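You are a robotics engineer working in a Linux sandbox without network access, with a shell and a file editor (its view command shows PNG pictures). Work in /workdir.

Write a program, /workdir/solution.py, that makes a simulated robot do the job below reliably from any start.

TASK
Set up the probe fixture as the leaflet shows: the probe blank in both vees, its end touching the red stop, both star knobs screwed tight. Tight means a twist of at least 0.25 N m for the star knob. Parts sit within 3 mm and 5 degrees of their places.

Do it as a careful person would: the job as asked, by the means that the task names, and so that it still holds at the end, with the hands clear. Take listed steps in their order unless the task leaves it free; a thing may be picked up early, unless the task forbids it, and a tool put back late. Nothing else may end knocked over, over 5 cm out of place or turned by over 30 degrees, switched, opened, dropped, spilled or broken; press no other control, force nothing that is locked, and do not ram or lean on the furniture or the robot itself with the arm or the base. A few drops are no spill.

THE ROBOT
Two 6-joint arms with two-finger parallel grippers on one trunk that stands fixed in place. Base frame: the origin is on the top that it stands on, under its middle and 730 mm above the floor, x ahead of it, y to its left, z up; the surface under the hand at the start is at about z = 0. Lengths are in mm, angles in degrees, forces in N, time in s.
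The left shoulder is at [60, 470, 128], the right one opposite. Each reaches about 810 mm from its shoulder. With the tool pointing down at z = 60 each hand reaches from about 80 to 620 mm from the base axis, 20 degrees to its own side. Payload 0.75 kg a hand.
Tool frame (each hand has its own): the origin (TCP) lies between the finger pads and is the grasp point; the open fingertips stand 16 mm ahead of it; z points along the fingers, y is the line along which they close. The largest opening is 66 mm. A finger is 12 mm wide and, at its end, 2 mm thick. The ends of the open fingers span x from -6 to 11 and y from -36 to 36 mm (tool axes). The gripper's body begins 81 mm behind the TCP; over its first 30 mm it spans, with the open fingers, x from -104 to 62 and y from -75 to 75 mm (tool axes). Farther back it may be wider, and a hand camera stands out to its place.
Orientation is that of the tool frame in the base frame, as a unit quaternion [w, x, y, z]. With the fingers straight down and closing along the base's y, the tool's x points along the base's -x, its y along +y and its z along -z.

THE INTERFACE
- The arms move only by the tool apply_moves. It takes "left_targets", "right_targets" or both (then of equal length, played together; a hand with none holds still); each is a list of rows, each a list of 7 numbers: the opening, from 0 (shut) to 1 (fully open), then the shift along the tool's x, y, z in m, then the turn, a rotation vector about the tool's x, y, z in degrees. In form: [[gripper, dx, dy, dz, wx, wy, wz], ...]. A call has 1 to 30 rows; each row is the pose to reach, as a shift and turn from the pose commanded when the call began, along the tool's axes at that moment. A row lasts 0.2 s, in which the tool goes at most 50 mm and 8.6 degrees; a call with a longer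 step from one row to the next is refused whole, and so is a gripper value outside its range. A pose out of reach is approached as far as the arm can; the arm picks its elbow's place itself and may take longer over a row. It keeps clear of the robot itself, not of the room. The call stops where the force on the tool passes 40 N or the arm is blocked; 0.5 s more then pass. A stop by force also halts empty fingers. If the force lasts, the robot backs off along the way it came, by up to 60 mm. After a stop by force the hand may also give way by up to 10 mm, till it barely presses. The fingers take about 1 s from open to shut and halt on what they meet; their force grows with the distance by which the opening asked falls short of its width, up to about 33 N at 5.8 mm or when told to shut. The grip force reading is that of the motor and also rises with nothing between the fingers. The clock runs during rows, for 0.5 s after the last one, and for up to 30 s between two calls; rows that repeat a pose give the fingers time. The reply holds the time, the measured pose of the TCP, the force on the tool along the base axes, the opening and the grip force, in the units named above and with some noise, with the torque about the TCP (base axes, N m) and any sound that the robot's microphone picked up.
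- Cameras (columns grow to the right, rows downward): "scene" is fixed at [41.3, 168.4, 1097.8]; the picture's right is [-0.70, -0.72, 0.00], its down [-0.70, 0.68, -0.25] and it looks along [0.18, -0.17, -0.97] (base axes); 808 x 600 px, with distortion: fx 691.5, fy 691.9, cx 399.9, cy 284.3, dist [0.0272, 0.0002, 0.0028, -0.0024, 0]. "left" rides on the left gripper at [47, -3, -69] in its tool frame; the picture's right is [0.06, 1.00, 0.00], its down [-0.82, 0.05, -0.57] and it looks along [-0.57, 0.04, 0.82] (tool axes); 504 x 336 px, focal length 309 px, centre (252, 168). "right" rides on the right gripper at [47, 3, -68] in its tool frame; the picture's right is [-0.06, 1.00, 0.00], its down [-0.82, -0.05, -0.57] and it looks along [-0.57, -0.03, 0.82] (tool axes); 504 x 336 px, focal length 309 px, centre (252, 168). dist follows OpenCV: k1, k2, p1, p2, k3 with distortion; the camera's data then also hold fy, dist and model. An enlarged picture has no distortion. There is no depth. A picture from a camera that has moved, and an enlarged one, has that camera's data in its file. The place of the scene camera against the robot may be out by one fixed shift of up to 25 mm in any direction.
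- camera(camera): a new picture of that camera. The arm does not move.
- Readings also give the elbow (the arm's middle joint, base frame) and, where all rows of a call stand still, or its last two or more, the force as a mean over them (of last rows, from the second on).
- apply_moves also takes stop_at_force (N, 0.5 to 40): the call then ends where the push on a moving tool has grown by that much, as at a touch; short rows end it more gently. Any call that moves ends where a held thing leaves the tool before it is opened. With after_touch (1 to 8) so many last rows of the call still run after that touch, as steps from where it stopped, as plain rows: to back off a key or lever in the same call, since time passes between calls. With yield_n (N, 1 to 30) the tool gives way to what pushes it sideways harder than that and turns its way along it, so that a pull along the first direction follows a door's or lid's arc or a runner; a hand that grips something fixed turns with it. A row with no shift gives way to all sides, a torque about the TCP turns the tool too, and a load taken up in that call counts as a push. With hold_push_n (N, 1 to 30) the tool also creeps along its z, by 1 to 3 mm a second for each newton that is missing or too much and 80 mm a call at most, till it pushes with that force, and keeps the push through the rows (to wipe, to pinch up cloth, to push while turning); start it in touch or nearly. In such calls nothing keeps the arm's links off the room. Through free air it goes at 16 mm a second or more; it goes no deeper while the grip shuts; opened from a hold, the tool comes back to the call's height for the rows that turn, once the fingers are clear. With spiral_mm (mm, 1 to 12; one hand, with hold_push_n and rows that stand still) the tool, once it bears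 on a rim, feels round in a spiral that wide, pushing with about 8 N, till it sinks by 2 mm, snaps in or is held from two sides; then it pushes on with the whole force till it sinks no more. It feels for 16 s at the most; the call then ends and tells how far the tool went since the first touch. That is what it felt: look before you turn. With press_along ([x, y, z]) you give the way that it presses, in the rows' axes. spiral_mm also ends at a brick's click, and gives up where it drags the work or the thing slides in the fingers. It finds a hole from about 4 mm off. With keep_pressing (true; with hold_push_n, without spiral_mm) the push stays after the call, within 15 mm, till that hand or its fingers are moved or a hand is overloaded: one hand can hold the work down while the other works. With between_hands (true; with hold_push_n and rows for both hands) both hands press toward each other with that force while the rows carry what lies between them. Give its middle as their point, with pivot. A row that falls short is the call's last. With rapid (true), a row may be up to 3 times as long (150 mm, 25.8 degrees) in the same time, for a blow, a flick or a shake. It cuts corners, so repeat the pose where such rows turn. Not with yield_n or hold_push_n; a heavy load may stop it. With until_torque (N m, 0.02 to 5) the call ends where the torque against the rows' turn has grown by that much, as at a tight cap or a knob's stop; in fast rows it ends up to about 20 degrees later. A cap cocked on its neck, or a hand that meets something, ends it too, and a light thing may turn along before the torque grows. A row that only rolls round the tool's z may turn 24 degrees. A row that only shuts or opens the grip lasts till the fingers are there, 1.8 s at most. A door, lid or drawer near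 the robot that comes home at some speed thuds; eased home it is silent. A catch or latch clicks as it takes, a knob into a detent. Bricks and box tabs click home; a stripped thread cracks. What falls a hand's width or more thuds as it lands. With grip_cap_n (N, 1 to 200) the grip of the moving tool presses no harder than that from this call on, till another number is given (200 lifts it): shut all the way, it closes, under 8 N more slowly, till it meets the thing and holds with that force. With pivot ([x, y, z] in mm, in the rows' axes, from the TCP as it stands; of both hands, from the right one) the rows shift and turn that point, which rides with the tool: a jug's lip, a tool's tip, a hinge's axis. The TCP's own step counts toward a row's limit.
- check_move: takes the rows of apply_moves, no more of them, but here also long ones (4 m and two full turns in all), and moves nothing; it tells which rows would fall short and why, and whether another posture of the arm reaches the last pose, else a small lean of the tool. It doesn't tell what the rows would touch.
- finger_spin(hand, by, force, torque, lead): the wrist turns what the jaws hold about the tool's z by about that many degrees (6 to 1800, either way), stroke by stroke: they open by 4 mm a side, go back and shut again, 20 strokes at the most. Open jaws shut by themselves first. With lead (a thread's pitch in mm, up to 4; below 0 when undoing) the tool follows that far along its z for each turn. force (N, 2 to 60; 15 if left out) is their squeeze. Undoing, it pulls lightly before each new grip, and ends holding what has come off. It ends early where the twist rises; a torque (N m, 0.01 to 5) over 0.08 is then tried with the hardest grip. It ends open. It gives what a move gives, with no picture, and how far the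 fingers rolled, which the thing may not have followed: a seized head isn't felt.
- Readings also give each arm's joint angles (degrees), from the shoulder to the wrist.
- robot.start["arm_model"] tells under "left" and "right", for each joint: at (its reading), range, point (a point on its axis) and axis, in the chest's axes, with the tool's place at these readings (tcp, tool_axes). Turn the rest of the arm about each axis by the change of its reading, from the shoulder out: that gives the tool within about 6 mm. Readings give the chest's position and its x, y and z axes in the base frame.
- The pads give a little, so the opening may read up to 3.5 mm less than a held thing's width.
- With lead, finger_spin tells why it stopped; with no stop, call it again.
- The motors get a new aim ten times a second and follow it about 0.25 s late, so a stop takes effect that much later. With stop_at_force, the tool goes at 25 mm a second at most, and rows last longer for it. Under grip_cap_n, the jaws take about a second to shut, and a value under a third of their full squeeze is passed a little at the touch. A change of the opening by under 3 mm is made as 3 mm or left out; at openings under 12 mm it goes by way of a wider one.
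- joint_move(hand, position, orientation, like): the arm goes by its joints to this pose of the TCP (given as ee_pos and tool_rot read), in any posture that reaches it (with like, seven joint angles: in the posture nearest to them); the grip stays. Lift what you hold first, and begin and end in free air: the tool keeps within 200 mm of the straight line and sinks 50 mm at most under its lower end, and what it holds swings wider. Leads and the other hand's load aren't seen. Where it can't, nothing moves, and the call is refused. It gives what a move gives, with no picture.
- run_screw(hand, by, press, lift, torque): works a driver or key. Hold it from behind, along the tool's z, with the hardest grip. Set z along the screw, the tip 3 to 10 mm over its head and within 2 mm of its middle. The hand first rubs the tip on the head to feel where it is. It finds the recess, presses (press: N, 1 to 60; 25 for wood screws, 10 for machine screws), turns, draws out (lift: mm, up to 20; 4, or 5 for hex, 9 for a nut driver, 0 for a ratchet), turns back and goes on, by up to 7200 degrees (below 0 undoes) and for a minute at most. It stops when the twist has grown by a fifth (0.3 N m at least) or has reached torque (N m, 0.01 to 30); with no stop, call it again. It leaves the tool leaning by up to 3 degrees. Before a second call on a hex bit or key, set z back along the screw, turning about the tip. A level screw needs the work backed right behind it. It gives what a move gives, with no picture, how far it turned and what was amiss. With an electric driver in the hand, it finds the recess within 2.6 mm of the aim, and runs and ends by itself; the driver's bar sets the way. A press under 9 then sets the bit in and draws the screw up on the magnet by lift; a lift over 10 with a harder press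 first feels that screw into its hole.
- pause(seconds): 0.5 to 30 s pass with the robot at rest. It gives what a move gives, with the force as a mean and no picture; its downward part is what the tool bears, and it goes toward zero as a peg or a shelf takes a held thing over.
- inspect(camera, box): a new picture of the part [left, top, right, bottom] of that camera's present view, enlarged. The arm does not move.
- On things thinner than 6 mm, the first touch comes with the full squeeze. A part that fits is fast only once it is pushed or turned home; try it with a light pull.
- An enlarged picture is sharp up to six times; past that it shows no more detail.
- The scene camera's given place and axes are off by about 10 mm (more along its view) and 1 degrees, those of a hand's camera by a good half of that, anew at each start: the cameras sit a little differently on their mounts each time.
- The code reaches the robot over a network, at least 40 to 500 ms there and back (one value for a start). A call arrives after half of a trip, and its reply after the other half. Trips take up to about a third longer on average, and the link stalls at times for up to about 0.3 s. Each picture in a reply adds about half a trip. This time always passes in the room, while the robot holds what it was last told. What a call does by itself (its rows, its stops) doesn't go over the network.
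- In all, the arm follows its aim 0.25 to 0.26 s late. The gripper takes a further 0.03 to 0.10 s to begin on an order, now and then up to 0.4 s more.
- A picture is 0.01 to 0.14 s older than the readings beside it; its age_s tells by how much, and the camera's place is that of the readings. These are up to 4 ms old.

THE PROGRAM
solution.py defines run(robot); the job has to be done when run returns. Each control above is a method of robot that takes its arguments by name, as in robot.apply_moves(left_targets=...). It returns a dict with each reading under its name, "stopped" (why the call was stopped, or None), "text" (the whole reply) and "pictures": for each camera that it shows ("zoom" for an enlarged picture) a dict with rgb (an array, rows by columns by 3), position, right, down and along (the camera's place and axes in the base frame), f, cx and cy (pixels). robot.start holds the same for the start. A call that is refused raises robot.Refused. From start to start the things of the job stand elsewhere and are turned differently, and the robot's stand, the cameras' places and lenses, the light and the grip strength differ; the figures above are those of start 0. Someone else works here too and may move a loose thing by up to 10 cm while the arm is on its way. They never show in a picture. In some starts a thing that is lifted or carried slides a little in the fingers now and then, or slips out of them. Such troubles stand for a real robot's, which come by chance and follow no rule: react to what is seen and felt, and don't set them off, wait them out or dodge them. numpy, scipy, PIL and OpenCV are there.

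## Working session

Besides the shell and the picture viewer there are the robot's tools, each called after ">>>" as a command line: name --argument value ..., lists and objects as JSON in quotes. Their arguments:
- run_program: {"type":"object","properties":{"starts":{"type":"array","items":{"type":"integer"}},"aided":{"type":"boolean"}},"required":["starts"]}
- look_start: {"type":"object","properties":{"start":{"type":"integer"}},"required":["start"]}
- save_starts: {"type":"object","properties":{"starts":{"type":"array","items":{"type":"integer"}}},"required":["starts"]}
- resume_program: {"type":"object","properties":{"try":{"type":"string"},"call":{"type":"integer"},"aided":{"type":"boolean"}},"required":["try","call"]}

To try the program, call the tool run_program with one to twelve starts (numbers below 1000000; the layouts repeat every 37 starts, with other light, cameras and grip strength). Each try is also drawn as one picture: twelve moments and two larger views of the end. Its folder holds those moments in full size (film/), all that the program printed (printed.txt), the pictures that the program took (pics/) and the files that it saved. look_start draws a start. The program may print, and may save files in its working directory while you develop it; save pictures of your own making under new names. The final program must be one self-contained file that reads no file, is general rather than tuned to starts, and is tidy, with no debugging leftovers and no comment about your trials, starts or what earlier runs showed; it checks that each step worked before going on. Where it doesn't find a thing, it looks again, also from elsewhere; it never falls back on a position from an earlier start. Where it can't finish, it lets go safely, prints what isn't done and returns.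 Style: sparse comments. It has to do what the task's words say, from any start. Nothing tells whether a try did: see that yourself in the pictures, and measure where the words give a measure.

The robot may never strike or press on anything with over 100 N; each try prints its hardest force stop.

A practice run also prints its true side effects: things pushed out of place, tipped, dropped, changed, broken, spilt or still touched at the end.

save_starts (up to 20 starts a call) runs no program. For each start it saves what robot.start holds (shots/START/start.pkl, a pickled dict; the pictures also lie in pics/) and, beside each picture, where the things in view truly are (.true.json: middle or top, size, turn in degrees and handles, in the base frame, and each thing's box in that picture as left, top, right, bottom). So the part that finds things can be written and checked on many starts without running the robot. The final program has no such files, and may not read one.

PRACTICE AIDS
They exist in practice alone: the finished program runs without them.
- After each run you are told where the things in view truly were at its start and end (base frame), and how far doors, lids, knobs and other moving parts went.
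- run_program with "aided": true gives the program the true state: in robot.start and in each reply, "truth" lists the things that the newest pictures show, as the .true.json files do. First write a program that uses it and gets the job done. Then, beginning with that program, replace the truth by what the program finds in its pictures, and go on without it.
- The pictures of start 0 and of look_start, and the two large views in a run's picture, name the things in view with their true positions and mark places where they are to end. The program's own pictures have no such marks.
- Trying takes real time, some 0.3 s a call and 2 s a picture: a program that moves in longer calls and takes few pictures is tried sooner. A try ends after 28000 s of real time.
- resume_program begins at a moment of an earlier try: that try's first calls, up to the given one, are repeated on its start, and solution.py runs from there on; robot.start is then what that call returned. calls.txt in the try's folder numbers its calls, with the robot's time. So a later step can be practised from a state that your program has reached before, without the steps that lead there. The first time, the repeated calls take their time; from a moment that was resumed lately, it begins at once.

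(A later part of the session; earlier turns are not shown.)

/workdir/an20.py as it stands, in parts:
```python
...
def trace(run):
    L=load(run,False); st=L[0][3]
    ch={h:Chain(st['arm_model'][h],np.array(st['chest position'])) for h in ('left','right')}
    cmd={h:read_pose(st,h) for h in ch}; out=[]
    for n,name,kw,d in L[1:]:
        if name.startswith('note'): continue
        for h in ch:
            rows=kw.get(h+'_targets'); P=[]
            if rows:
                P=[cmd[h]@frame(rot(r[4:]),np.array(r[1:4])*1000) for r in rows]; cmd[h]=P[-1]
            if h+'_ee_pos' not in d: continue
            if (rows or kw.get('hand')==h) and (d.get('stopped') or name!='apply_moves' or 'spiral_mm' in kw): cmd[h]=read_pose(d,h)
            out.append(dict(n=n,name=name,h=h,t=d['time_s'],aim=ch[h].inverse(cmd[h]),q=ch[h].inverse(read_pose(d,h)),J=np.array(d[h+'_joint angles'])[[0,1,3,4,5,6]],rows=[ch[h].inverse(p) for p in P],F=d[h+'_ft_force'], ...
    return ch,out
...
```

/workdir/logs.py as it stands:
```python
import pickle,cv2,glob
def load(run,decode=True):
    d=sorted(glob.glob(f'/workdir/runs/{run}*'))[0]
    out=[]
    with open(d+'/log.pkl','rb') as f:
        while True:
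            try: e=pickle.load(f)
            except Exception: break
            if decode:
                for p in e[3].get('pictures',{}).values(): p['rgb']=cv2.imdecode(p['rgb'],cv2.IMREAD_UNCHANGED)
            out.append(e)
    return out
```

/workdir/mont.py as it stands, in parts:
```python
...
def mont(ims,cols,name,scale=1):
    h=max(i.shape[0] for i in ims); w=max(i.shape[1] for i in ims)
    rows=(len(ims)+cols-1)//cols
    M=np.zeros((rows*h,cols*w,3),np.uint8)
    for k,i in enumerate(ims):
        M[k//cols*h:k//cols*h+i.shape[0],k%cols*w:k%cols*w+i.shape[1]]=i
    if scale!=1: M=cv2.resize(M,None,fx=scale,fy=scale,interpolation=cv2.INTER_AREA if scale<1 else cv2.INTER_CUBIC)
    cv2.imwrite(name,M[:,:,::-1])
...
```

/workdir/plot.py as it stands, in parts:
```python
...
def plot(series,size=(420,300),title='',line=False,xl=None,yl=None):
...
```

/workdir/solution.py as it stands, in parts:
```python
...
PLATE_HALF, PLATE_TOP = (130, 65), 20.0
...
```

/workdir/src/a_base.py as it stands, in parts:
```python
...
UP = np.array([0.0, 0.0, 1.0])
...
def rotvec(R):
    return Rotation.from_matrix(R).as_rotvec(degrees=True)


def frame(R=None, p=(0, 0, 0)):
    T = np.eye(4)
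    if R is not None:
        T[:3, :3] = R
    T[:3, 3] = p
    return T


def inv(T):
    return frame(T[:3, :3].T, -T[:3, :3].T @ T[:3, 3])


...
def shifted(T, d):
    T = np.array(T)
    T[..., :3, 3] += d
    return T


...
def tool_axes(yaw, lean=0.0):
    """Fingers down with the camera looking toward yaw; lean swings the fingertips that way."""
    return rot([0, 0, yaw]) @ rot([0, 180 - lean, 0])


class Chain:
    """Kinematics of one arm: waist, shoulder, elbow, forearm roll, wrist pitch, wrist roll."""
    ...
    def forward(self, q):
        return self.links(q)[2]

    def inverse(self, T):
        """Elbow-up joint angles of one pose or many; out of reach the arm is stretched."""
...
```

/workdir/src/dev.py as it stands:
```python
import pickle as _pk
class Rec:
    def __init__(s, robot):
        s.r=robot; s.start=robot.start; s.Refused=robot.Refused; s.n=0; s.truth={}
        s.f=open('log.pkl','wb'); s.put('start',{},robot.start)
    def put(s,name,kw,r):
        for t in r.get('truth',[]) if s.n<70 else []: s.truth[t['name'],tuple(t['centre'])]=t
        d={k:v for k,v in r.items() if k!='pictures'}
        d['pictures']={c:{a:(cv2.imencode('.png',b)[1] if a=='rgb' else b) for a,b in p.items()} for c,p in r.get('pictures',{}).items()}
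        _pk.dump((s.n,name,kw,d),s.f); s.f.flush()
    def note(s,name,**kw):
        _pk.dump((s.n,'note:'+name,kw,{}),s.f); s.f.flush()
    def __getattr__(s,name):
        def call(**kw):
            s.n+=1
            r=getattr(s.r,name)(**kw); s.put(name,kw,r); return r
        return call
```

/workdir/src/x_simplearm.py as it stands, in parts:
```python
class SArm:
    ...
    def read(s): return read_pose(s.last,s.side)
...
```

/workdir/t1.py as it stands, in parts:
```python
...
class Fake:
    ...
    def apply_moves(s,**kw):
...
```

View /workdir/tmp/m.png

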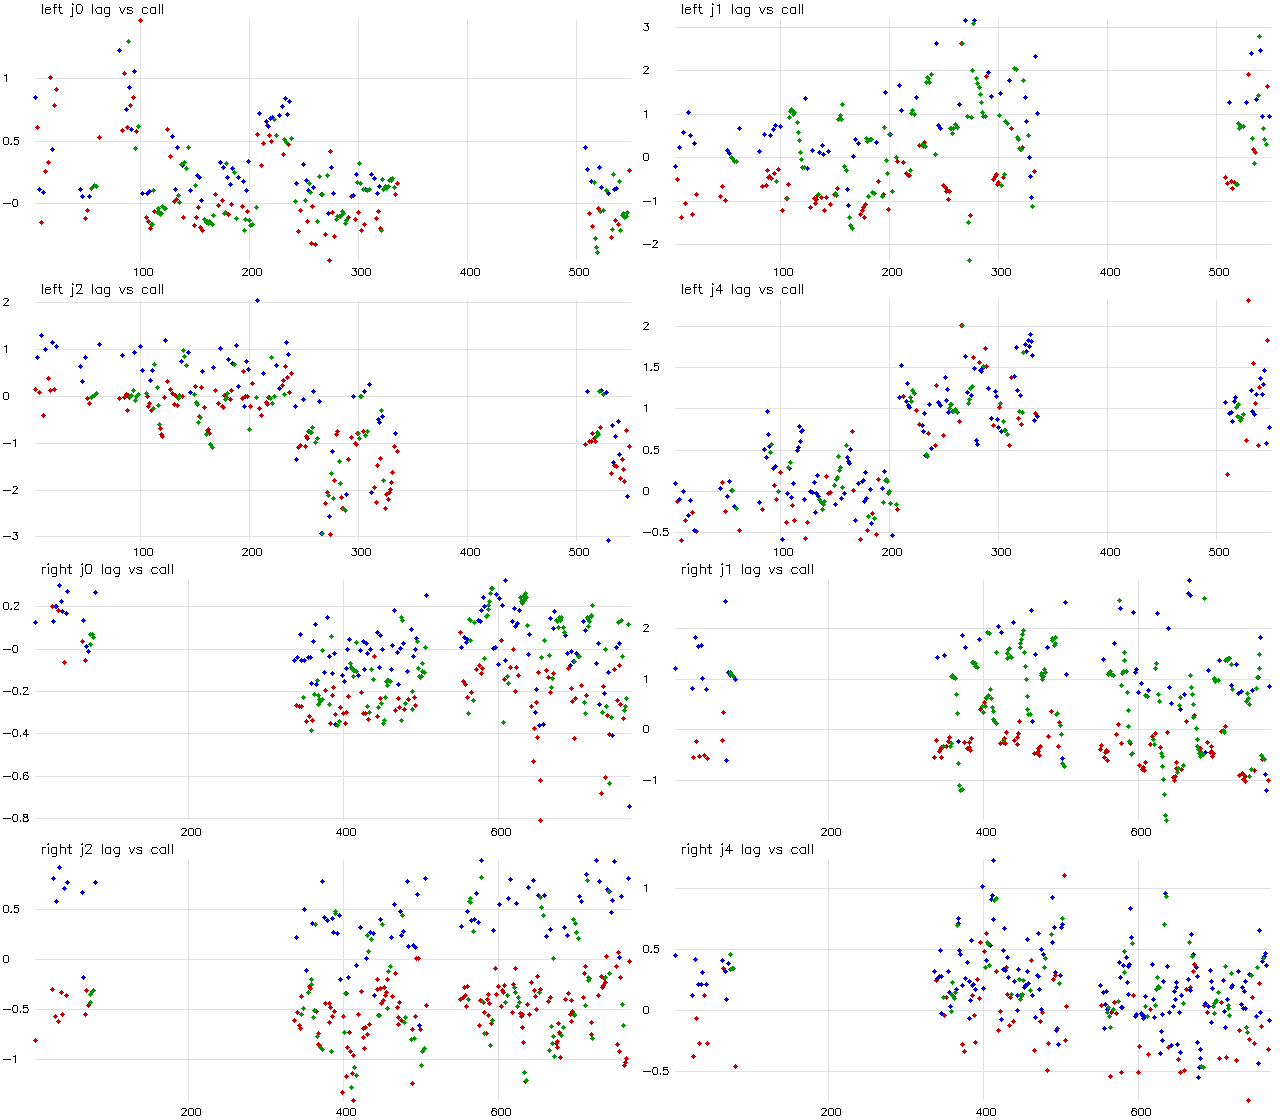

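```bash
cd /workdir
cat > src/x_exp4.py <<'E'


def quat(R):
    x,y,z,w=Rotation.from_matrix(R).as_quat(); return [w,x,y,z]
def run(robot):
    robot=Rec(robot); H=('left','right')
    ch={h:Chain(robot.start['arm_model'][h],np.array(robot.start['chest position'])) for h in H}
    aim={}
    def play(rows):
        kw={}
        for h in H:
            back=inv(ch[h].forward(aim[h])); R=[]
            for d in rows:
                D=back@ch[h].forward(base[h]+d); R.append([1,*(D[:3,3]/1000).tolist(),*rotvec(D[:3,:3]).tolist()])
            kw[h+'_targets']=R; aim[h]=base[h]+rows[-1]
        r=robot.apply_moves(**kw)
        if r['stopped']: print(robot.n,r['stopped'])
    B=np.array([0.22, 0.9, 0.5, 0.4, 0.35, 0.22]); rng=np.random.default_rng(1)
    for k,(x,y) in enumerate(((330,330),(380,130),(330,-110))):
        base={}
        for h,sg in (('right',-1),('left',1)):
            T=frame(tool_axes(-40*sg*k),[x,y*sg if h=='left' or k<2 else -400,110])
            r=robot.joint_move(hand=h,position=T[:3,3].tolist(),orientation=quat(T[:3,:3])); base[h]=aim[h]=ch[h].inverse(T)
            if k==0: print([l for l in r['text'].split('\n') if not l.startswith(('left_','right_','chest','truth'))][:3])
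        robot.note('phase',what='ramp',k=k)
        for s in list(np.arange(1,15))+list(np.arange(13,-15,-1))+list(np.arange(-13,8)): play([B*s/6])
        robot.note('phase',what='creep',k=k)
        for t in (1,3,8): robot.pause(seconds=t)
        for per,A in ((1,2.5),(2,1.6),(3,1.4)):
            robot.note('phase',what='dither',k=k,per=per)
            for i in range(7):
                c=rng.uniform(-1,1,6)*B
                play([c+B*A*(1-.75*(n//per*per)/28)*(-1)**(n//per) for n in range(28)]+[c,c])
        robot.note('phase',what='steps',k=k)
        d=np.zeros(6)
        for i in range(40):
            d=np.clip(d+rng.choice([-1,1],6)*B*rng.uniform(.3,2.6,6),-3*B,3*B); play([d]*(1+i%3))
E
cat src/a_base.py src/dev.py src/x_exp4.py > solution.py
cat > an23.py <<'E'
from an20 import *
ch,T=trace('008_start26')
for e in T:
    if e['h']=='left' and 80<=e['n']<=92: print(e['n'],e['name'][:4],len(e['rows']),'aim',e['aim'],'q',e['q'],'J',e['J'],e['F'],e['d']['stopped'], [l[:150] for l in e['d']['text'].split('\n') if not l.startswith(('left_','right_','chest','time','truth'))][:2] if e['rows'] else '')
E
python an23.py | cut -c1-420
```

```text
80 appl 0 aim [-11.42 -16.26 111.16   4.19  86.86 -15.30] q [-10.87 -15.83 111.78   3.20  86.06 -14.58] J [ 10.80 -15.80 111.70  -3.20  86.20  14.50] [0.3, 0.3, -0.5] None 
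81 appl 7 aim [-20.07 -27.70 145.88  -7.13  74.31 -49.64] q [-17.78 -26.68 142.95  -6.82  75.58 -44.92] J [ 17.90 -26.70 143.00   6.80  75.60  44.90] [2.2, -0.2, 1.0] None ["left hand out of reach, approached as far as the arm can: row 5 (row 5: the arm would meet the robot's body; short by 15.0 mm and 3.0 degrees)", "left joints allow a turn about the tool's z of: [220.0, -130.0]"]
83 appl 12 aim [ -65.04  -11.83  140.38   15.96   78.86 -166.36] q [-18.91 -26.84 143.16  -6.50  75.49 -47.69] J [ 18.80 -26.70 143.10   6.60  75.50  47.50] [2.4, 0.2, -0.2] None ["left hand out of reach, approached as far as the arm can: row 1 (row 1: the arm would meet the robot's body; short by 4.0 mm and 6.0 degrees)", "left joints allow a turn about the tool's z of: [220.0, -120.0]"]
85 appl 5 aim [ -70.84   -3.71  140.55   14.46   80.04 -150.56] q [-18.86 -26.79 143.16  -6.55  75.54 -47.63] J [ 18.80 -26.80 143.20   6.60  75.50  47.50] [0.9, -1.2, -0.2] None ["left hand out of reach, approached as far as the arm can: row 1 (row 1: the arm would meet the robot's body; short by 9.0 mm and 8.0 degrees)", "left joints allow a turn about the tool's z of: [220.0, -120.0]"]
87 appl 5 aim [ -77.11    6.42  143.21   13.57   74.61 -134.11] q [-21.99 -29.38 146.37  -5.35  73.59 -43.08] J [ 21.90 -29.30 146.40   5.50  73.60  43.00] [3.8, -0.8, -0.2] None ["left hand out of reach, approached as far as the arm can: row 2 (row 2: the arm would meet the robot's body; short by 8.0 mm and 4.0 degrees)", "left joints allow a turn about the tool's z of: [210.0, -130.0]"]
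88 appl 8 aim [ -79.80   21.76  143.44   10.50   69.08 -121.36] q [-21.99 -29.41 146.43  -5.35  73.55 -43.07] J [ 21.90 -29.30 146.40   5.40  73.60  43.00] [2.5, -0.8, 1.2] None ["left hand out of reach, approached as far as the arm can: row 1 (row 1: the arm would meet the robot's body; short by 8.0 mm and 3.0 degrees)", "left joints allow a turn about the tool's z of: [210.0, -130.0]"]
89 appl 8 aim [ -82.47   37.18  144.36    8.13   62.14 -108.59] q [-22.14 -29.26 146.47  -5.37  73.37 -43.08] J [ 22.10 -29.40 146.50   5.40  73.40  43.00] [2.8, -0.9, 0.4] None ["left hand out of reach, approached as far as the arm can: row 1 (row 1: the arm would meet the robot's body; short by 7.0 mm and 2.0 degrees)", "left joints allow a turn about the tool's z of: [100.0, -130.0]"]
90 appl 9 aim [-84.98  53.72 145.76   5.64  53.75 -95.44] q [-22.16 -29.29 146.51  -5.38  73.36 -43.10] J [ 22.10 -29.40 146.60   5.40  73.40  43.00] [3.0, 0.5, 0.5] None ["left hand out of reach, approached as far as the arm can: row 1 (row 1: the arm would meet the robot's body; short by 8.0 mm and 2.0 degrees)", "left joints allow a turn about the tool's z of: [100.0, -130.0]"]
91 appl 10 aim [-87.47  70.30 147.12   3.15  45.38 -82.26] q [-22.15 -29.30 146.56  -5.38  73.32 -43.08] J [ 22.10 -29.40 146.60   5.40  73.30  43.00] [1.1, -1.6, -0.3] None ["left hand out of reach, approached as far as the arm can: row 1 (row 1: the arm would meet the robot's body; short by 7.0 mm and 2.0 degrees)", "left joints allow a turn about the tool's z of: [100.0, -130.0]"]
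92 appl 10 aim [-89.98  86.89 148.43   0.65  37.05 -69.11] q [-22.17 -29.33 146.60  -5.38  73.31 -43.11] J [ 22.10 -29.40 146.60   5.40  73.30  43.00] [2.5, -0.8, 0.9] None ["left hand out of reach, approached as far as the arm can: row 1 (row 1: the arm would meet the robot's body; short by 7.0 mm and 2.0 degrees)", "left joints allow a turn about the tool's z of: [100.0, -130.0]"]
```

>>> run_program --starts '[18,7,25]' --aided true

```text
start 18: the program crashed; ended at 69 s after 69 calls; force stops 0; side effects: none; picture: runs/009_start18/film.png
truly, at the start (base frame, mm): tooling plate middle [320.0, -17.0, 37.0], turned 60.0 degrees; dowel pin middle [219.0, 418.0, 24.0], turned 127.0 degrees; dowel pin middle [245.0, 328.0, 24.0], turned -91.0 degrees; dowel pin middle [263.0, 195.0, 24.0], turned 147.0 degrees; dowelled vee block middle [302.0, 373.0, 20.0], turned 79.0 degrees; heel post middle [420.0, -191.0, 31.0], turned -6.0 degrees; strap clamp middle [272.0, -201.0, 15.0], turned 81.0 degrees; thick washer middle [244.0, -374.0, 19.0], turned -89.0 degrees; dowelled vee block middle [440.0, 290.0, 20.0], turned -49.0 degrees; heel post middle [373.0, -213.0, 31.0], turned -10.0 degrees; strap clamp middle [222.0, -263.0, 15.0], turned 84.0 degrees; thick washer middle [245.0, -414.0, 19.0], turned -89.0 degrees; end stop middle [438.0, -254.0, 31.0], turned -36.0 degrees; height setter middle [400.0, -430.0, 26.0], turned 102.0 degrees; probe blank middle [395.0, 301.0, 31.0], turned -91.0 degrees; star knob middle [337.0, -343.0, 22.0], turned -89.0 degrees
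truly, at the end (base frame, mm): tooling plate middle [320.0, -17.0, 37.0], turned 60.0 degrees; dowel pin middle [219.0, 418.0, 24.0], turned 127.0 degrees; dowel pin middle [245.0, 328.0, 24.0], turned -91.0 degrees; dowel pin middle [263.0, 195.0, 24.0], turned 147.0 degrees; dowel pin middle [267.0, 220.0, 24.0], turned -147.0 degrees; dowelled vee block middle [302.0, 373.0, 20.0], turned 79.0 degrees; heel post middle [420.0, -191.0, 31.0], turned -6.0 degrees; strap clamp middle [272.0, -201.0, 15.0], turned 81.0 degrees; thick washer middle [244.0, -374.0, 19.0], turned -89.0 degrees; dowelled vee block middle [440.0, 290.0, 20.0], turned -49.0 degrees; heel post middle [373.0, -213.0, 31.0], turned -10.0 degrees; strap clamp middle [222.0, -263.0, 15.0], turned 84.0 degrees; thick washer middle [245.0, -414.0, 19.0], turned -89.0 degrees; end stop middle [438.0, -254.0, 31.0], turned -36.0 degrees; height setter middle [400.0, -430.0, 26.0], turned 102.0 degrees; probe blank middle [395.0, 301.0, 31.0], turned -91.0 degrees
['time_s: 1.6']
['time_s: 4.2']
Traceback (most recent call last):
  File "solution.py", line 181, in run
    play([c+B*A*(1-.75*(n//per*per)/28)*(-1)**(n//per) for n in range(28)]+[c,c])
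    ~~~~^^^^^^^^^^^^^^^^^^^^^^^^^^^^^^^^^^^^^^^^^^^^^^^^^^^^^^^^^^^^^^^^^^^^^^^^^
  File "solution.py", line 164, in play
    r=robot.apply_moves(**kw)
  File "solution.py", line 147, in call
    r=getattr(s.r,name)(**kw); s.put(name,kw,r); return r
Refused: row 2 steps farther than a row can; nothing moved

start 7: the program crashed; ended at 68 s after 69 calls; force stops 0; side effects: none; picture: runs/009_start7/film.png
truly, at the start (base frame, mm): tooling plate middle [277.0, 80.0, 37.0], turned 12.0 degrees; dowel pin middle [276.0, 393.0, 24.0], turned -7.0 degrees; dowel pin middle [267.0, 441.0, 24.0], turned 171.0 degrees; dowel pin middle [284.0, 306.0, 24.0], turned 45.0 degrees; dowel pin middle [249.0, 233.0, 24.0], turned 119.0 degrees; dowelled vee block middle [308.0, 466.0, 20.0], turned 18.0 degrees; heel post middle [387.0, -150.0, 31.0], turned -58.0 degrees; strap clamp middle [271.0, -141.0, 15.0], turned -127.0 degrees; thick washer middle [237.0, -315.0, 19.0], turned -90.0 degrees; dowelled vee block middle [336.0, 381.0, 20.0], turned 34.0 degrees; heel post middle [444.0, -293.0, 31.0], turned 159.0 degrees; strap clamp middle [286.0, -220.0, 15.0], turned -90.0 degrees; thick washer middle [237.0, -355.0, 19.0], turned -90.0 degrees; end stop middle [452.0, -135.0, 22.0], turned -26.0 degrees; height setter middle [452.0, -253.0, 17.0], turned 45.0 degrees; probe blank middle [389.0, 352.0, 31.0], turned -90.0 degrees
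truly, at the end (base frame, mm): tooling plate middle [277.0, 80.0, 37.0], turned 12.0 degrees; dowel pin middle [276.0, 393.0, 24.0], turned -7.0 degrees; dowel pin middle [267.0, 441.0, 24.0], turned 171.0 degrees; dowel pin middle [284.0, 306.0, 24.0], turned 45.0 degrees; dowel pin middle [249.0, 233.0, 24.0], turned 119.0 degrees; dowelled vee block middle [308.0, 466.0, 20.0], turned 18.0 degrees; heel post middle [387.0, -150.0, 31.0], turned -58.0 degrees; strap clamp middle [271.0, -141.0, 15.0], turned -127.0 degrees; thick washer middle [237.0, -315.0, 19.0], turned -90.0 degrees; dowelled vee block middle [336.0, 381.0, 20.0], turned 34.0 degrees; heel post middle [444.0, -293.0, 31.0], turned 159.0 degrees; strap clamp middle [286.0, -220.0, 15.0], turned -90.0 degrees; thick washer middle [237.0, -355.0, 19.0], turned -90.0 degrees; end stop middle [452.0, -135.0, 22.0], turned -26.0 degrees; height setter middle [452.0, -253.0, 17.0], turned 45.0 degrees; probe blank middle [389.0, 352.0, 31.0], turned -90.0 degrees
['time_s: 1.4']
['time_s: 2.7']
Traceback (most recent call last):
  File "solution.py", line 181, in run
    play([c+B*A*(1-.75*(n//per*per)/28)*(-1)**(n//per) for n in range(28)]+[c,c])
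    ~~~~^^^^^^^^^^^^^^^^^^^^^^^^^^^^^^^^^^^^^^^^^^^^^^^^^^^^^^^^^^^^^^^^^^^^^^^^^
  File "solution.py", line 164, in play
    r=robot.apply_moves(**kw)
  File "solution.py", line 147, in call
    r=getattr(s.r,name)(**kw); s.put(name,kw,r); return r
Refused: row 2 steps farther than a row can; nothing moved

start 25: the program crashed; ended at 68 s after 69 calls; force stops 0; side effects: none; picture: runs/009_start25/film.png
truly, at the start (base frame, mm): tooling plate middle [313.0, 61.0, 37.0], turned -63.0 degrees; dowel pin middle [218.0, 420.0, 24.0], turned -140.0 degrees; dowel pin middle [218.0, 395.0, 24.0], turned 98.0 degrees; dowel pin middle [289.0, 252.0, 24.0], turned 10.0 degrees; dowel pin middle [268.0, 271.0, 24.0], turned -105.0 degrees; dowelled vee block middle [447.0, 317.0, 20.0], turned -31.0 degrees; heel post middle [380.0, -176.0, 31.0], turned -169.0 degrees; strap clamp middle [291.0, -155.0, 15.0], turned -90.0 degrees; thick washer middle [243.0, -305.0, 19.0], turned -90.0 degrees; dowelled vee block middle [338.0, 358.0, 20.0], turned -155.0 degrees; heel post middle [297.0, -290.0, 31.0], turned -40.0 degrees; strap clamp middle [272.0, -200.0, 15.0], turned 81.0 degrees; thick washer middle [243.0, -345.0, 19.0], turned -90.0 degrees; end stop middle [368.0, -228.0, 31.0], turned 119.0 degrees; height setter middle [345.0, -283.0, 26.0], turned 91.0 degrees; probe blank middle [404.0, 354.0, 31.0], turned -93.0 degrees
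truly, at the end (base frame, mm): tooling plate middle [313.0, 61.0, 37.0], turned -63.0 degrees; dowel pin middle [218.0, 420.0, 24.0], turned -140.0 degrees; dowel pin middle [218.0, 395.0, 24.0], turned 98.0 degrees; dowel pin middle [289.0, 252.0, 24.0], turned 10.0 degrees; dowel pin middle [268.0, 271.0, 24.0], turned -105.0 degrees; dowelled vee block middle [447.0, 317.0, 20.0], turned -31.0 degrees; heel post middle [380.0, -176.0, 31.0], turned -169.0 degrees; strap clamp middle [291.0, -155.0, 15.0], turned -90.0 degrees; thick washer middle [243.0, -305.0, 19.0], turned -90.0 degrees; dowelled vee block middle [338.0, 358.0, 20.0], turned -155.0 degrees; heel post middle [297.0, -290.0, 31.0], turned -40.0 degrees; strap clamp middle [272.0, -200.0, 15.0], turned 81.0 degrees; thick washer middle [243.0, -345.0, 19.0], turned -90.0 degrees; end stop middle [368.0, -228.0, 31.0], turned 119.0 degrees; height setter middle [345.0, -283.0, 26.0], turned 91.0 degrees; probe blank middle [404.0, 354.0, 31.0], turned -93.0 degrees
['time_s: 1.6']
['time_s: 3.7']
Traceback (most recent call last):
  File "solution.py", line 181, in run
    play([c+B*A*(1-.75*(n//per*per)/28)*(-1)**(n//per) for n in range(28)]+[c,c])
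    ~~~~^^^^^^^^^^^^^^^^^^^^^^^^^^^^^^^^^^^^^^^^^^^^^^^^^^^^^^^^^^^^^^^^^^^^^^^^^
  File "solution.py", line 164, in play
    r=robot.apply_moves(**kw)
  File "solution.py", line 147, in call
    r=getattr(s.r,name)(**kw); s.put(name,kw,r); return r
Refused: row 2 steps farther than a row can; nothing moved
```

```bash
cd /workdir
sed -i "s/            if (rows or kw.get('hand')==h) and (d.get('stopped') or name!='apply_moves' or 'spiral_mm' in kw): cmd\[h\]=read_pose(d,h)/&\n            if name=='joint_move' and kw['hand']==h: w,x,y,z=kw['orientation']; cmd[h]=frame(Rotation.from_quat([x,y,z,w]).as_matrix(),kw['position'])/" an20.py
cat > an24.py <<'E'
from an20 import *; from plot import plot; from mont import mont
ims=[]
for j in range(6):
    S=[]
    for st in (18,7,25):
        ch,T=trace(f'009_start{st}')
        for h in ('left','right'):
            E=[e for e in T if e['h']==h and e['n']>=2]; b=E[0]['aim']; m=np.array([-1,1,1,-1,1,-1]) if h=='left' else 1
            S.append(([(e['aim']-b)[j] for e in E],[((e['q']+e['J']*m)/2-b)[j] for e in E]))
    ims.append(plot(S,(640,420),f'j{j} cmd vs q',True))
mont(ims,2,'tmp/m.png')
E
python an24.py
```

```text
(no output)
```

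View /workdir/tmp/m.png

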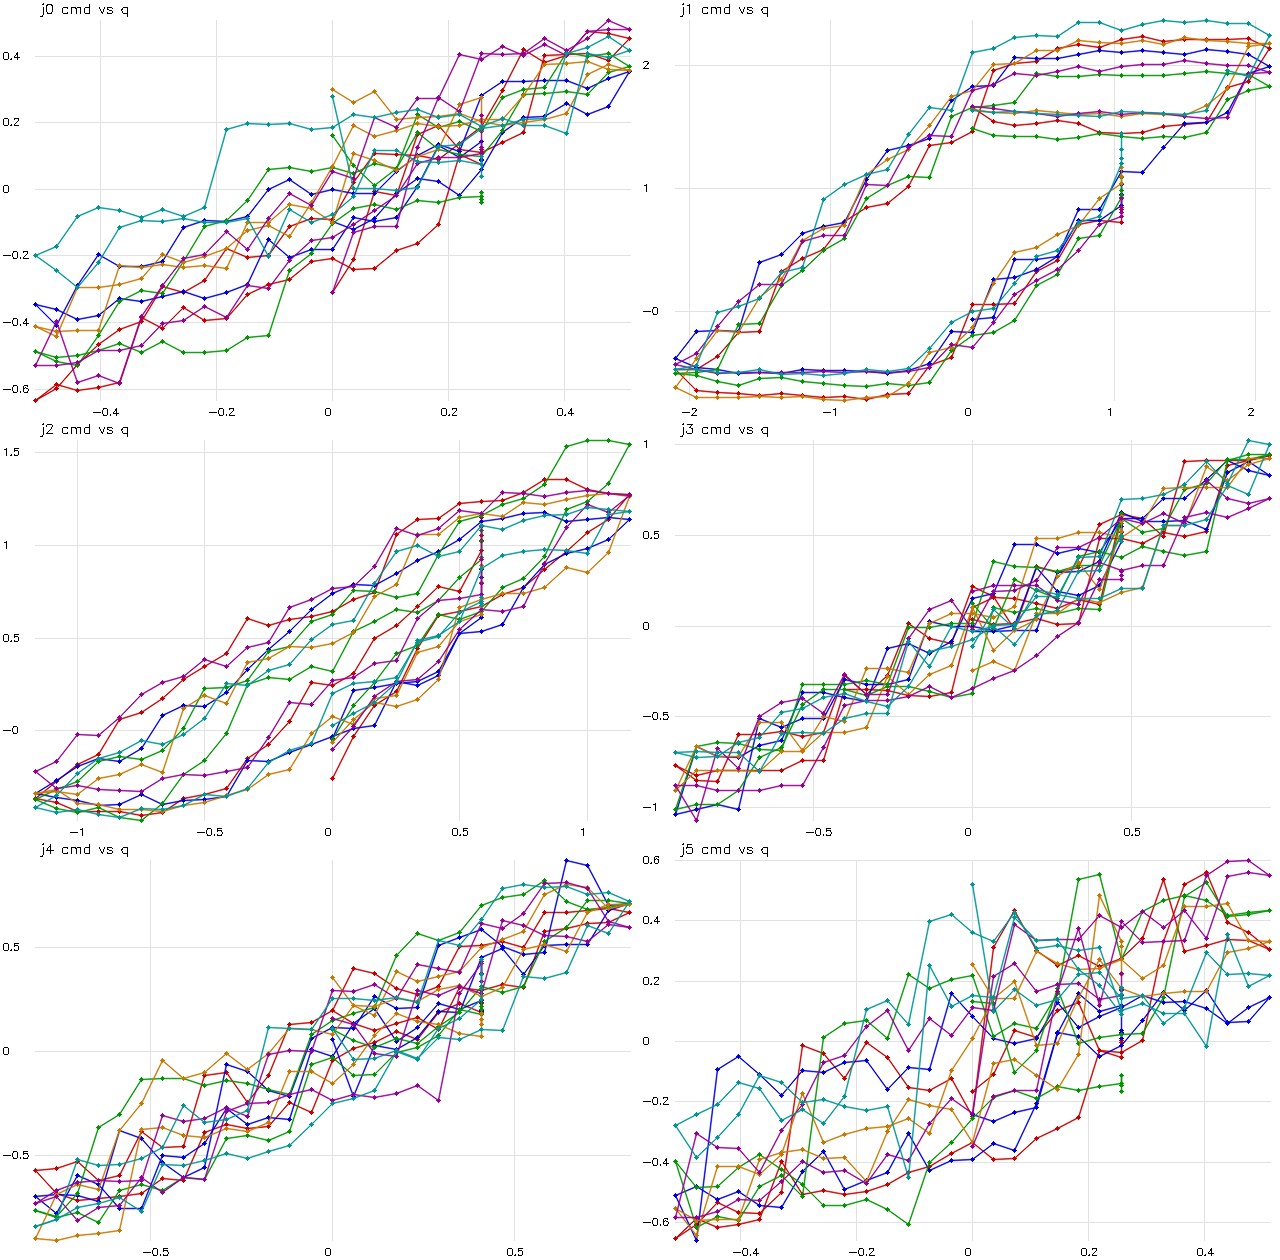

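```bash
cd /workdir; cat > an25.py <<'E'
from an20 import *; from plot import plot; from mont import mont
ims=[]
for st,h in ((18,'right'),(7,'left')):
    ch,T=trace(f'009_start{st}')
    E=[e for e in T if e['h']==h and e['n']>=2]; b=E[0]['aim']; m=np.array([-1,1,1,-1,1,-1]) if h=='left' else 1
    n=[e['n'] for e in E]
    ims.append(plot([(n,[(e['q']-b)[j] for e in E]) for j in (0,3,4,5)],(640,420),'q0 red q3 blue q4 green q5 orange',True))
    ims.append(plot([(n,[(e['J']*m-b)[j] for e in E]) for j in (0,3,4,5)],(640,420),'J',True))
    for e in E[-5:]: print(e['n'],e['name'],e['t'],e['q']-b,e['pos'],e['F'])
mont(ims,2,'tmp/m.png')
E
python an25.py
```

```text
64 apply_moves 54.7 [ 0.10  0.74  0.52  0.25  0.18  0.11] [ 326.00 -330.60  103.70] [1.7, 0.4, 1.9]
65 apply_moves 55.5 [ 0.20  0.88  0.59  0.43  0.26  0.24] [ 324.80 -330.00  102.60] [0.4, 0.1, 2.3]
66 pause 57.1 [ 0.09  0.89  0.69  0.60  0.21  0.07] [ 324.50 -330.20  102.10] [0.7, 0.3, 1.8]
67 pause 60.7 [ 0.08  0.95  0.82  0.54  0.17  0.08] [ 324.00 -330.70  101.20] [0.0, -0.1, 1.1]
68 pause 69.3 [ 0.12  1.02  0.91  0.49  0.16  0.03] [ 323.50 -330.90  100.40] [-1.2, -0.7, 0.3]
64 apply_moves 52.9 [-0.01  0.62  0.82  0.09  0.15 -0.16] [ 325.30  332.70  102.90] [-0.6, -0.2, 2.3]
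65 apply_moves 53.7 [ 0.00  0.94  0.91  0.59  0.10 -0.13] [ 325.60  334.40  100.80] [0.2, -0.3, 0.0]
66 pause 55.3 [ 0.03  0.98  0.94  0.53  0.14 -0.08] [ 325.30  334.50  100.50] [-1.2, 0.4, 0.4]
67 pause 58.9 [-0.02  0.95  1.01  0.58  0.25 -0.15] [ 324.60  334.80  100.30] [-0.1, 0.2, 2.0]
68 pause 67.5 [-0.03  1.06  1.13  0.64  0.18 -0.19] [ 324.20  335.10   99.20] [-0.2, 0.4, 0.1]
```

View /workdir/tmp/m.png

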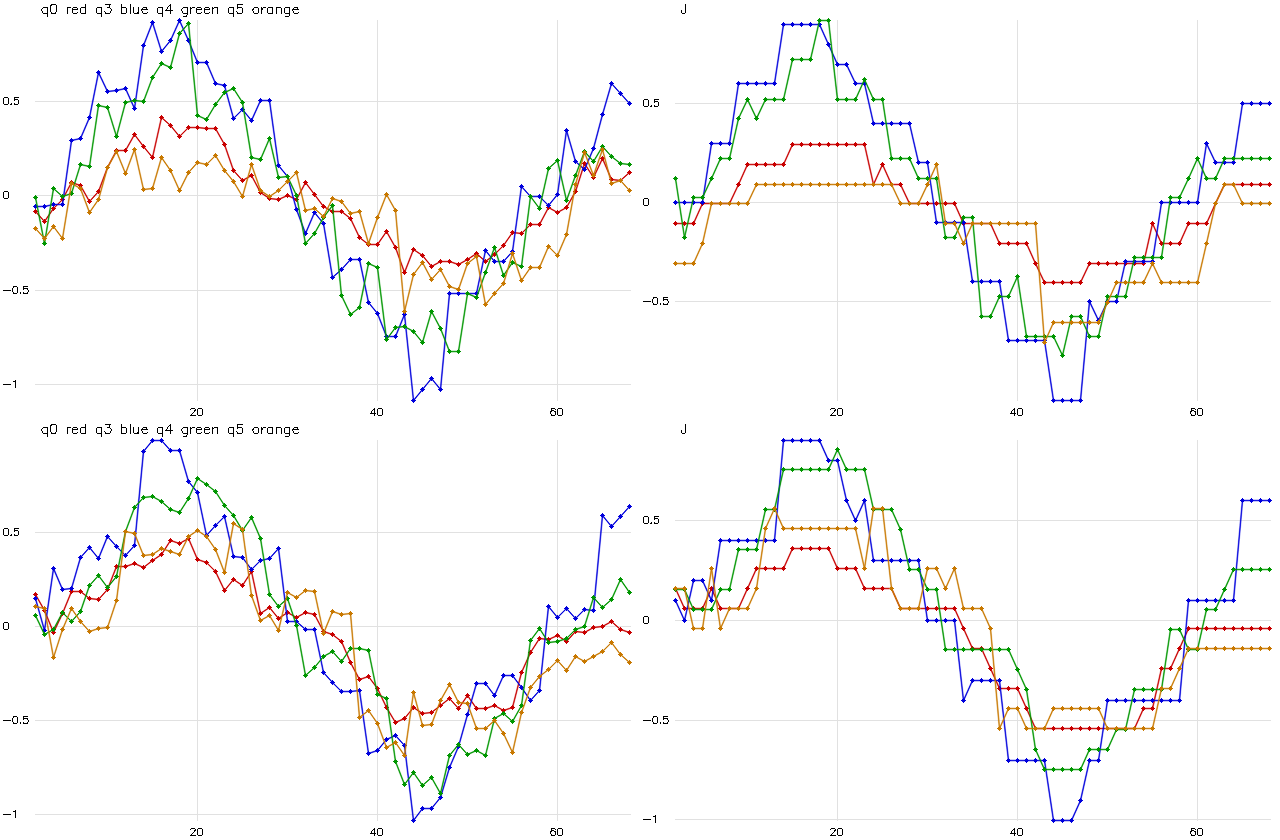

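```bash
cd /workdir; python - <<'E'
s=open('src/x_exp4.py').read()
a=s.index("        robot.note('phase',what='ramp'")
s=s[:a]+'''        for m in (1,8):
            robot.note('phase',what='hold',k=k,m=m)
            for i in range(14): play([np.zeros(6)]*m)
        S=np.array([1,1,-1,1,-1,1])
        for per,A in ((1,2.5),(2,1.6),(3,1.4)):
            robot.note('phase',what='dither',k=k,per=per)
            for i in range(6):
                c=rng.uniform(-1,1,6)*B*.7
                play([c]+[c+S*B*A*(1-.75*(n//per*per)/27)*(-1)**(n//per) for n in range(27)]+[c,c])
        robot.note('phase',what='steps',k=k)
        d=np.zeros(6)
        for i in range(40):
            d=np.clip(d+rng.choice([-1,1],6)*B*rng.uniform(.3,2.6,6),-3*B,3*B); play([d]*(1+i%3))
        robot.note('phase',what='descent',k=k)
        for rep in range(2):
            for z in list(range(0,-31,-3))+list(range(-20,11,10)):
                d={h:ch[h].inverse(shifted(ch[h].forward(base[h]),UP*z))-base[h] for h in H}
                play([d,d])
'''
s=s.replace("D=back@ch[h].forward(base[h]+d);","d=d[h] if isinstance(d,dict) else d; D=back@ch[h].forward(base[h]+d);").replace("aim[h]=base[h]+rows[-1]","aim[h]=base[h]+d")
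s=s.replace("            if k==0: print","            if k==9: print")
open('src/x_exp4.py','w').write(s)
E
cat src/a_base.py src/dev.py src/x_exp4.py > solution.py
```

```text
(no output)
```

>>> run_program --starts '[18,7]' --aided true

```text
start 18: the program crashed; ended at 473 s after 238 calls; force stops 0; side effects: none; picture: runs/010_start18/film.png
truly, at the start (base frame, mm): tooling plate middle [320.0, -17.0, 37.0], turned 60.0 degrees; dowel pin middle [219.0, 418.0, 24.0], turned 127.0 degrees; dowel pin middle [245.0, 328.0, 24.0], turned -91.0 degrees; dowel pin middle [263.0, 195.0, 24.0], turned 147.0 degrees; dowelled vee block middle [302.0, 373.0, 20.0], turned 79.0 degrees; heel post middle [420.0, -191.0, 31.0], turned -6.0 degrees; strap clamp middle [272.0, -201.0, 15.0], turned 81.0 degrees; thick washer middle [244.0, -374.0, 19.0], turned -89.0 degrees; dowelled vee block middle [440.0, 290.0, 20.0], turned -49.0 degrees; heel post middle [373.0, -213.0, 31.0], turned -10.0 degrees; strap clamp middle [222.0, -263.0, 15.0], turned 84.0 degrees; thick washer middle [245.0, -414.0, 19.0], turned -89.0 degrees; end stop middle [438.0, -254.0, 31.0], turned -36.0 degrees; height setter middle [400.0, -430.0, 26.0], turned 102.0 degrees; probe blank middle [395.0, 301.0, 31.0], turned -91.0 degrees; star knob middle [337.0, -343.0, 22.0], turned -89.0 degrees
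truly, at the end (base frame, mm): tooling plate middle [320.0, -17.0, 37.0], turned 60.0 degrees; dowel pin middle [219.0, 418.0, 24.0], turned 127.0 degrees; dowel pin middle [245.0, 328.0, 24.0], turned -91.0 degrees; dowel pin middle [263.0, 195.0, 24.0], turned 147.0 degrees; dowel pin middle [267.0, 220.0, 24.0], turned -147.0 degrees; dowelled vee block middle [302.0, 373.0, 20.0], turned 79.0 degrees; heel post middle [420.0, -191.0, 31.0], turned -6.0 degrees; strap clamp middle [272.0, -201.0, 15.0], turned 81.0 degrees; thick washer middle [244.0, -374.0, 19.0], turned -89.0 degrees; dowelled vee block middle [440.0, 290.0, 20.0], turned -49.0 degrees; heel post middle [373.0, -213.0, 31.0], turned -10.0 degrees; strap clamp middle [222.0, -263.0, 15.0], turned 84.0 degrees; thick washer middle [245.0, -414.0, 19.0], turned -89.0 degrees; end stop middle [438.0, -254.0, 31.0], turned -36.0 degrees; height setter middle [400.0, -430.0, 26.0], turned 102.0 degrees; probe blank middle [395.0, 301.0, 31.0], turned -91.0 degrees
Traceback (most recent call last):
  File "solution.py", line 171, in run
    r=robot.joint_move(hand=h,position=T[:3,3].tolist(),orientation=quat(T[:3,:3])); base[h]=aim[h]=ch[h].inverse(T)
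  File "solution.py", line 147, in call
    r=getattr(s.r,name)(**kw); s.put(name,kw,r); return r
Refused: it found no way there; nothing moved

start 7: the program crashed; ended at 470 s after 238 calls; force stops 0; side effects: none; picture: runs/010_start7/film.png
truly, at the start (base frame, mm): tooling plate middle [277.0, 80.0, 37.0], turned 12.0 degrees; dowel pin middle [276.0, 393.0, 24.0], turned -7.0 degrees; dowel pin middle [267.0, 441.0, 24.0], turned 171.0 degrees; dowel pin middle [284.0, 306.0, 24.0], turned 45.0 degrees; dowel pin middle [249.0, 233.0, 24.0], turned 119.0 degrees; dowelled vee block middle [308.0, 466.0, 20.0], turned 18.0 degrees; heel post middle [387.0, -150.0, 31.0], turned -58.0 degrees; strap clamp middle [271.0, -141.0, 15.0], turned -127.0 degrees; thick washer middle [237.0, -315.0, 19.0], turned -90.0 degrees; dowelled vee block middle [336.0, 381.0, 20.0], turned 34.0 degrees; heel post middle [444.0, -293.0, 31.0], turned 159.0 degrees; strap clamp middle [286.0, -220.0, 15.0], turned -90.0 degrees; thick washer middle [237.0, -355.0, 19.0], turned -90.0 degrees; end stop middle [452.0, -135.0, 22.0], turned -26.0 degrees; height setter middle [452.0, -253.0, 17.0], turned 45.0 degrees; probe blank middle [389.0, 352.0, 31.0], turned -90.0 degrees
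truly, at the end (base frame, mm): tooling plate middle [277.0, 80.0, 37.0], turned 12.0 degrees; dowel pin middle [276.0, 393.0, 24.0], turned -7.0 degrees; dowel pin middle [284.0, 306.0, 24.0], turned 45.0 degrees; dowel pin middle [249.0, 233.0, 24.0], turned 119.0 degrees; dowelled vee block middle [308.0, 466.0, 20.0], turned 18.0 degrees; heel post middle [387.0, -150.0, 31.0], turned -58.0 degrees; strap clamp middle [271.0, -141.0, 15.0], turned -127.0 degrees; thick washer middle [237.0, -315.0, 19.0], turned -90.0 degrees; dowelled vee block middle [336.0, 381.0, 20.0], turned 34.0 degrees; heel post middle [444.0, -293.0, 31.0], turned 159.0 degrees; strap clamp middle [286.0, -220.0, 15.0], turned -90.0 degrees; thick washer middle [237.0, -355.0, 19.0], turned -90.0 degrees; end stop middle [452.0, -135.0, 22.0], turned -26.0 degrees; height setter middle [452.0, -253.0, 17.0], turned 45.0 degrees; probe blank middle [389.0, 352.0, 31.0], turned -90.0 degrees; star knob middle [330.0, -285.0, 22.0], turned -90.0 degrees
Traceback (most recent call last):
  File "solution.py", line 171, in run
    r=robot.joint_move(hand=h,position=T[:3,3].tolist(),orientation=quat(T[:3,:3])); base[h]=aim[h]=ch[h].inverse(T)
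  File "solution.py", line 147, in call
    r=getattr(s.r,name)(**kw); s.put(name,kw,r); return r
Refused: it found no way there; nothing moved
```

```bash
cd /workdir; cat > an26.py <<'E'
from an20 import *; from plot import plot; from mont import mont
ims=[]
for st,h in ((18,'right'),(7,'left')):
    ch,T=trace(f'010_start{st}'); m=np.array([-1,1,1,-1,1,-1]) if h=='left' else 1
    for k in (0,1):
        E=[e for e in T if e['h']==h and 2+k*118<e['n']<=2+k*118+46]
        n=[e['n'] for e in E]
        ims.append(plot([(n,[(e['J']*m-e['aim'])[j] for e in E]) for j in range(6)],(640,330),f'{st} {h} {k} lag: r b g o p c',True,yl=(-.8,1.8)))
        ims.append(plot([(n,[(e['pos']-e['cmd'][:3,3])[j] for e in E]) for j in range(3)],(640,330),'xyz',True))
mont(ims,2,'tmp/m.png')
E
python an26.py
```

```text
(no output)
```

View /workdir/tmp/m.png

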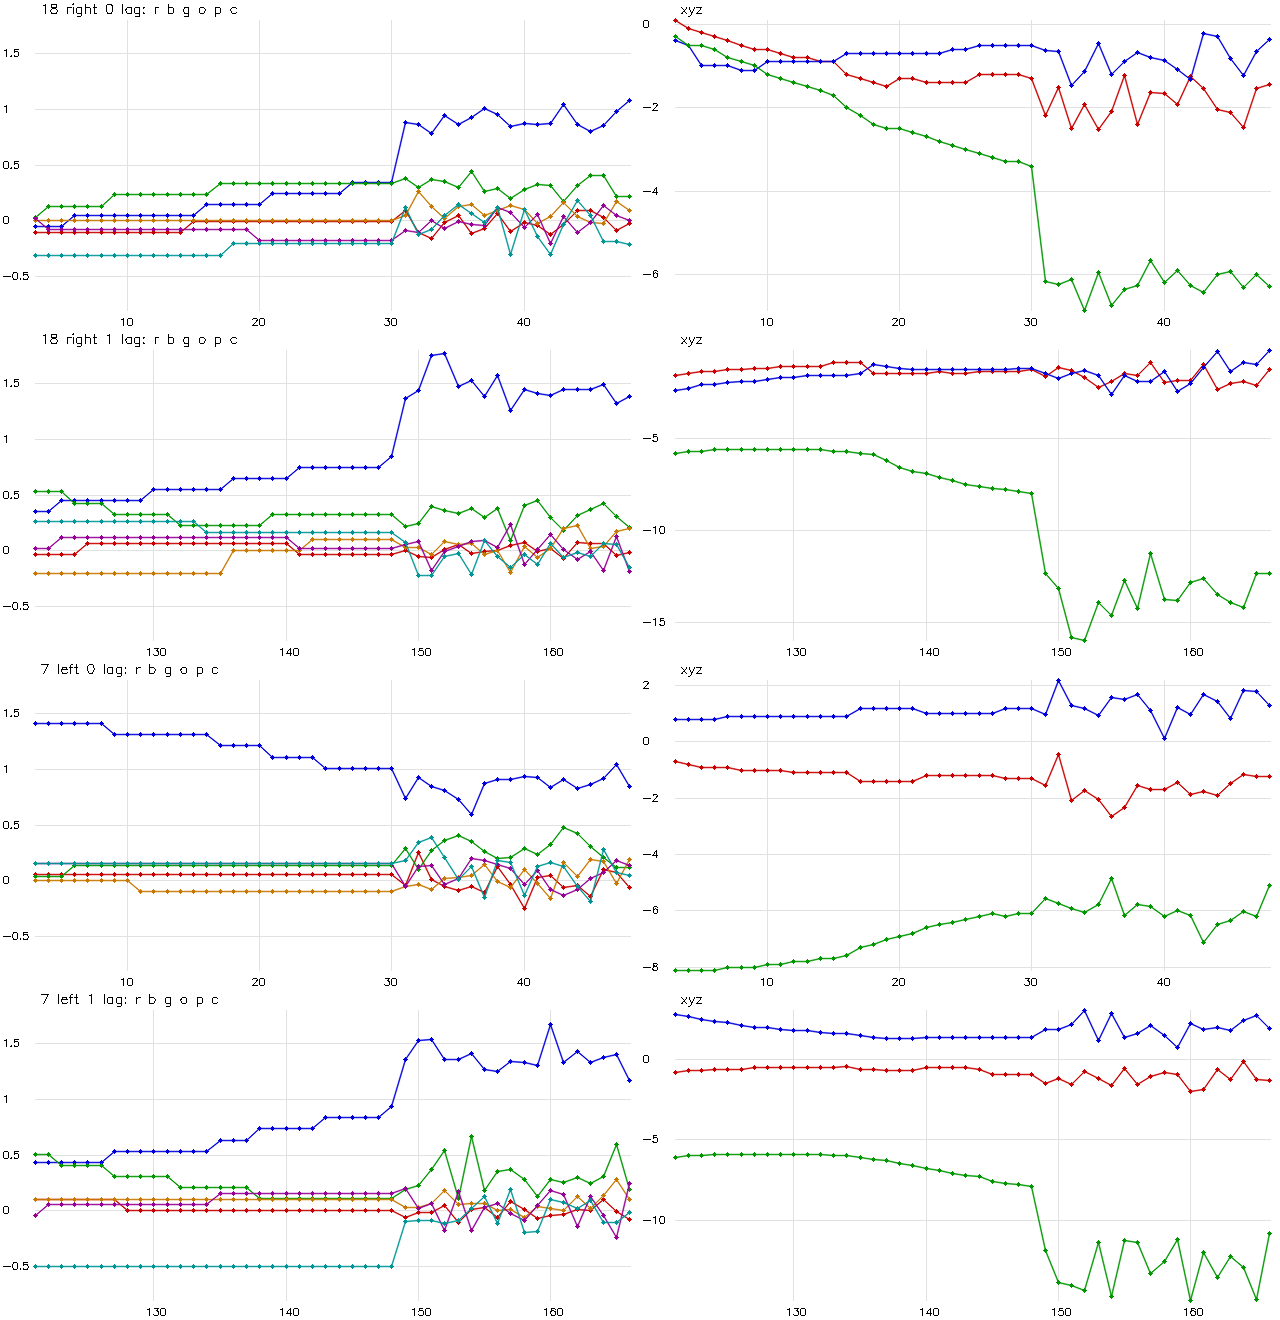

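```bash
cd /workdir; cat > an27.py <<'E'
from an20 import *; from plot import plot; from mont import mont
D={0:[],1:[]}
for st in (18,7):
    ch,T=trace(f'010_start{st}')
    for h in ('left','right'):
        m=np.array([-1,1,1,-1,1,-1]) if h=='left' else 1
        for k in (0,1):
            E=[e for e in T if e['h']==h and 2+k*118+46<=e['n']<=2+k*118+86]
            for a,b in zip(E,E[1:]): D[k].append((b['aim']-(a['J']*m+a['q'])/2,((b['J']-a['J'])*m+b['q']-a['q'])/2,len(b['rows']),st,h))
            if st==18 and h=='left': print(E[0]['q'])
ims=[]
for k in (0,1):
    x,y,r=[np.array([d[i] for d in D[k]]) for i in range(3)]; g=np.array([(d[3]==7)*2+(d[4]=='left') for d in D[k]])
    for j in range(6):
        ims.append(plot([(x[g==i,j],(y-x)[g==i,j]) for i in range(4)],(430,310),f'k{k} j{j}: aim-q_before vs lag after'))
mont(ims,3,'tmp/m.png')
E
python an27.py
```

```text
[-27.17  -4.56 120.11  -0.19  66.04 -27.09]
[-46.61  25.60  79.97  -0.11  76.69  -6.81]
```

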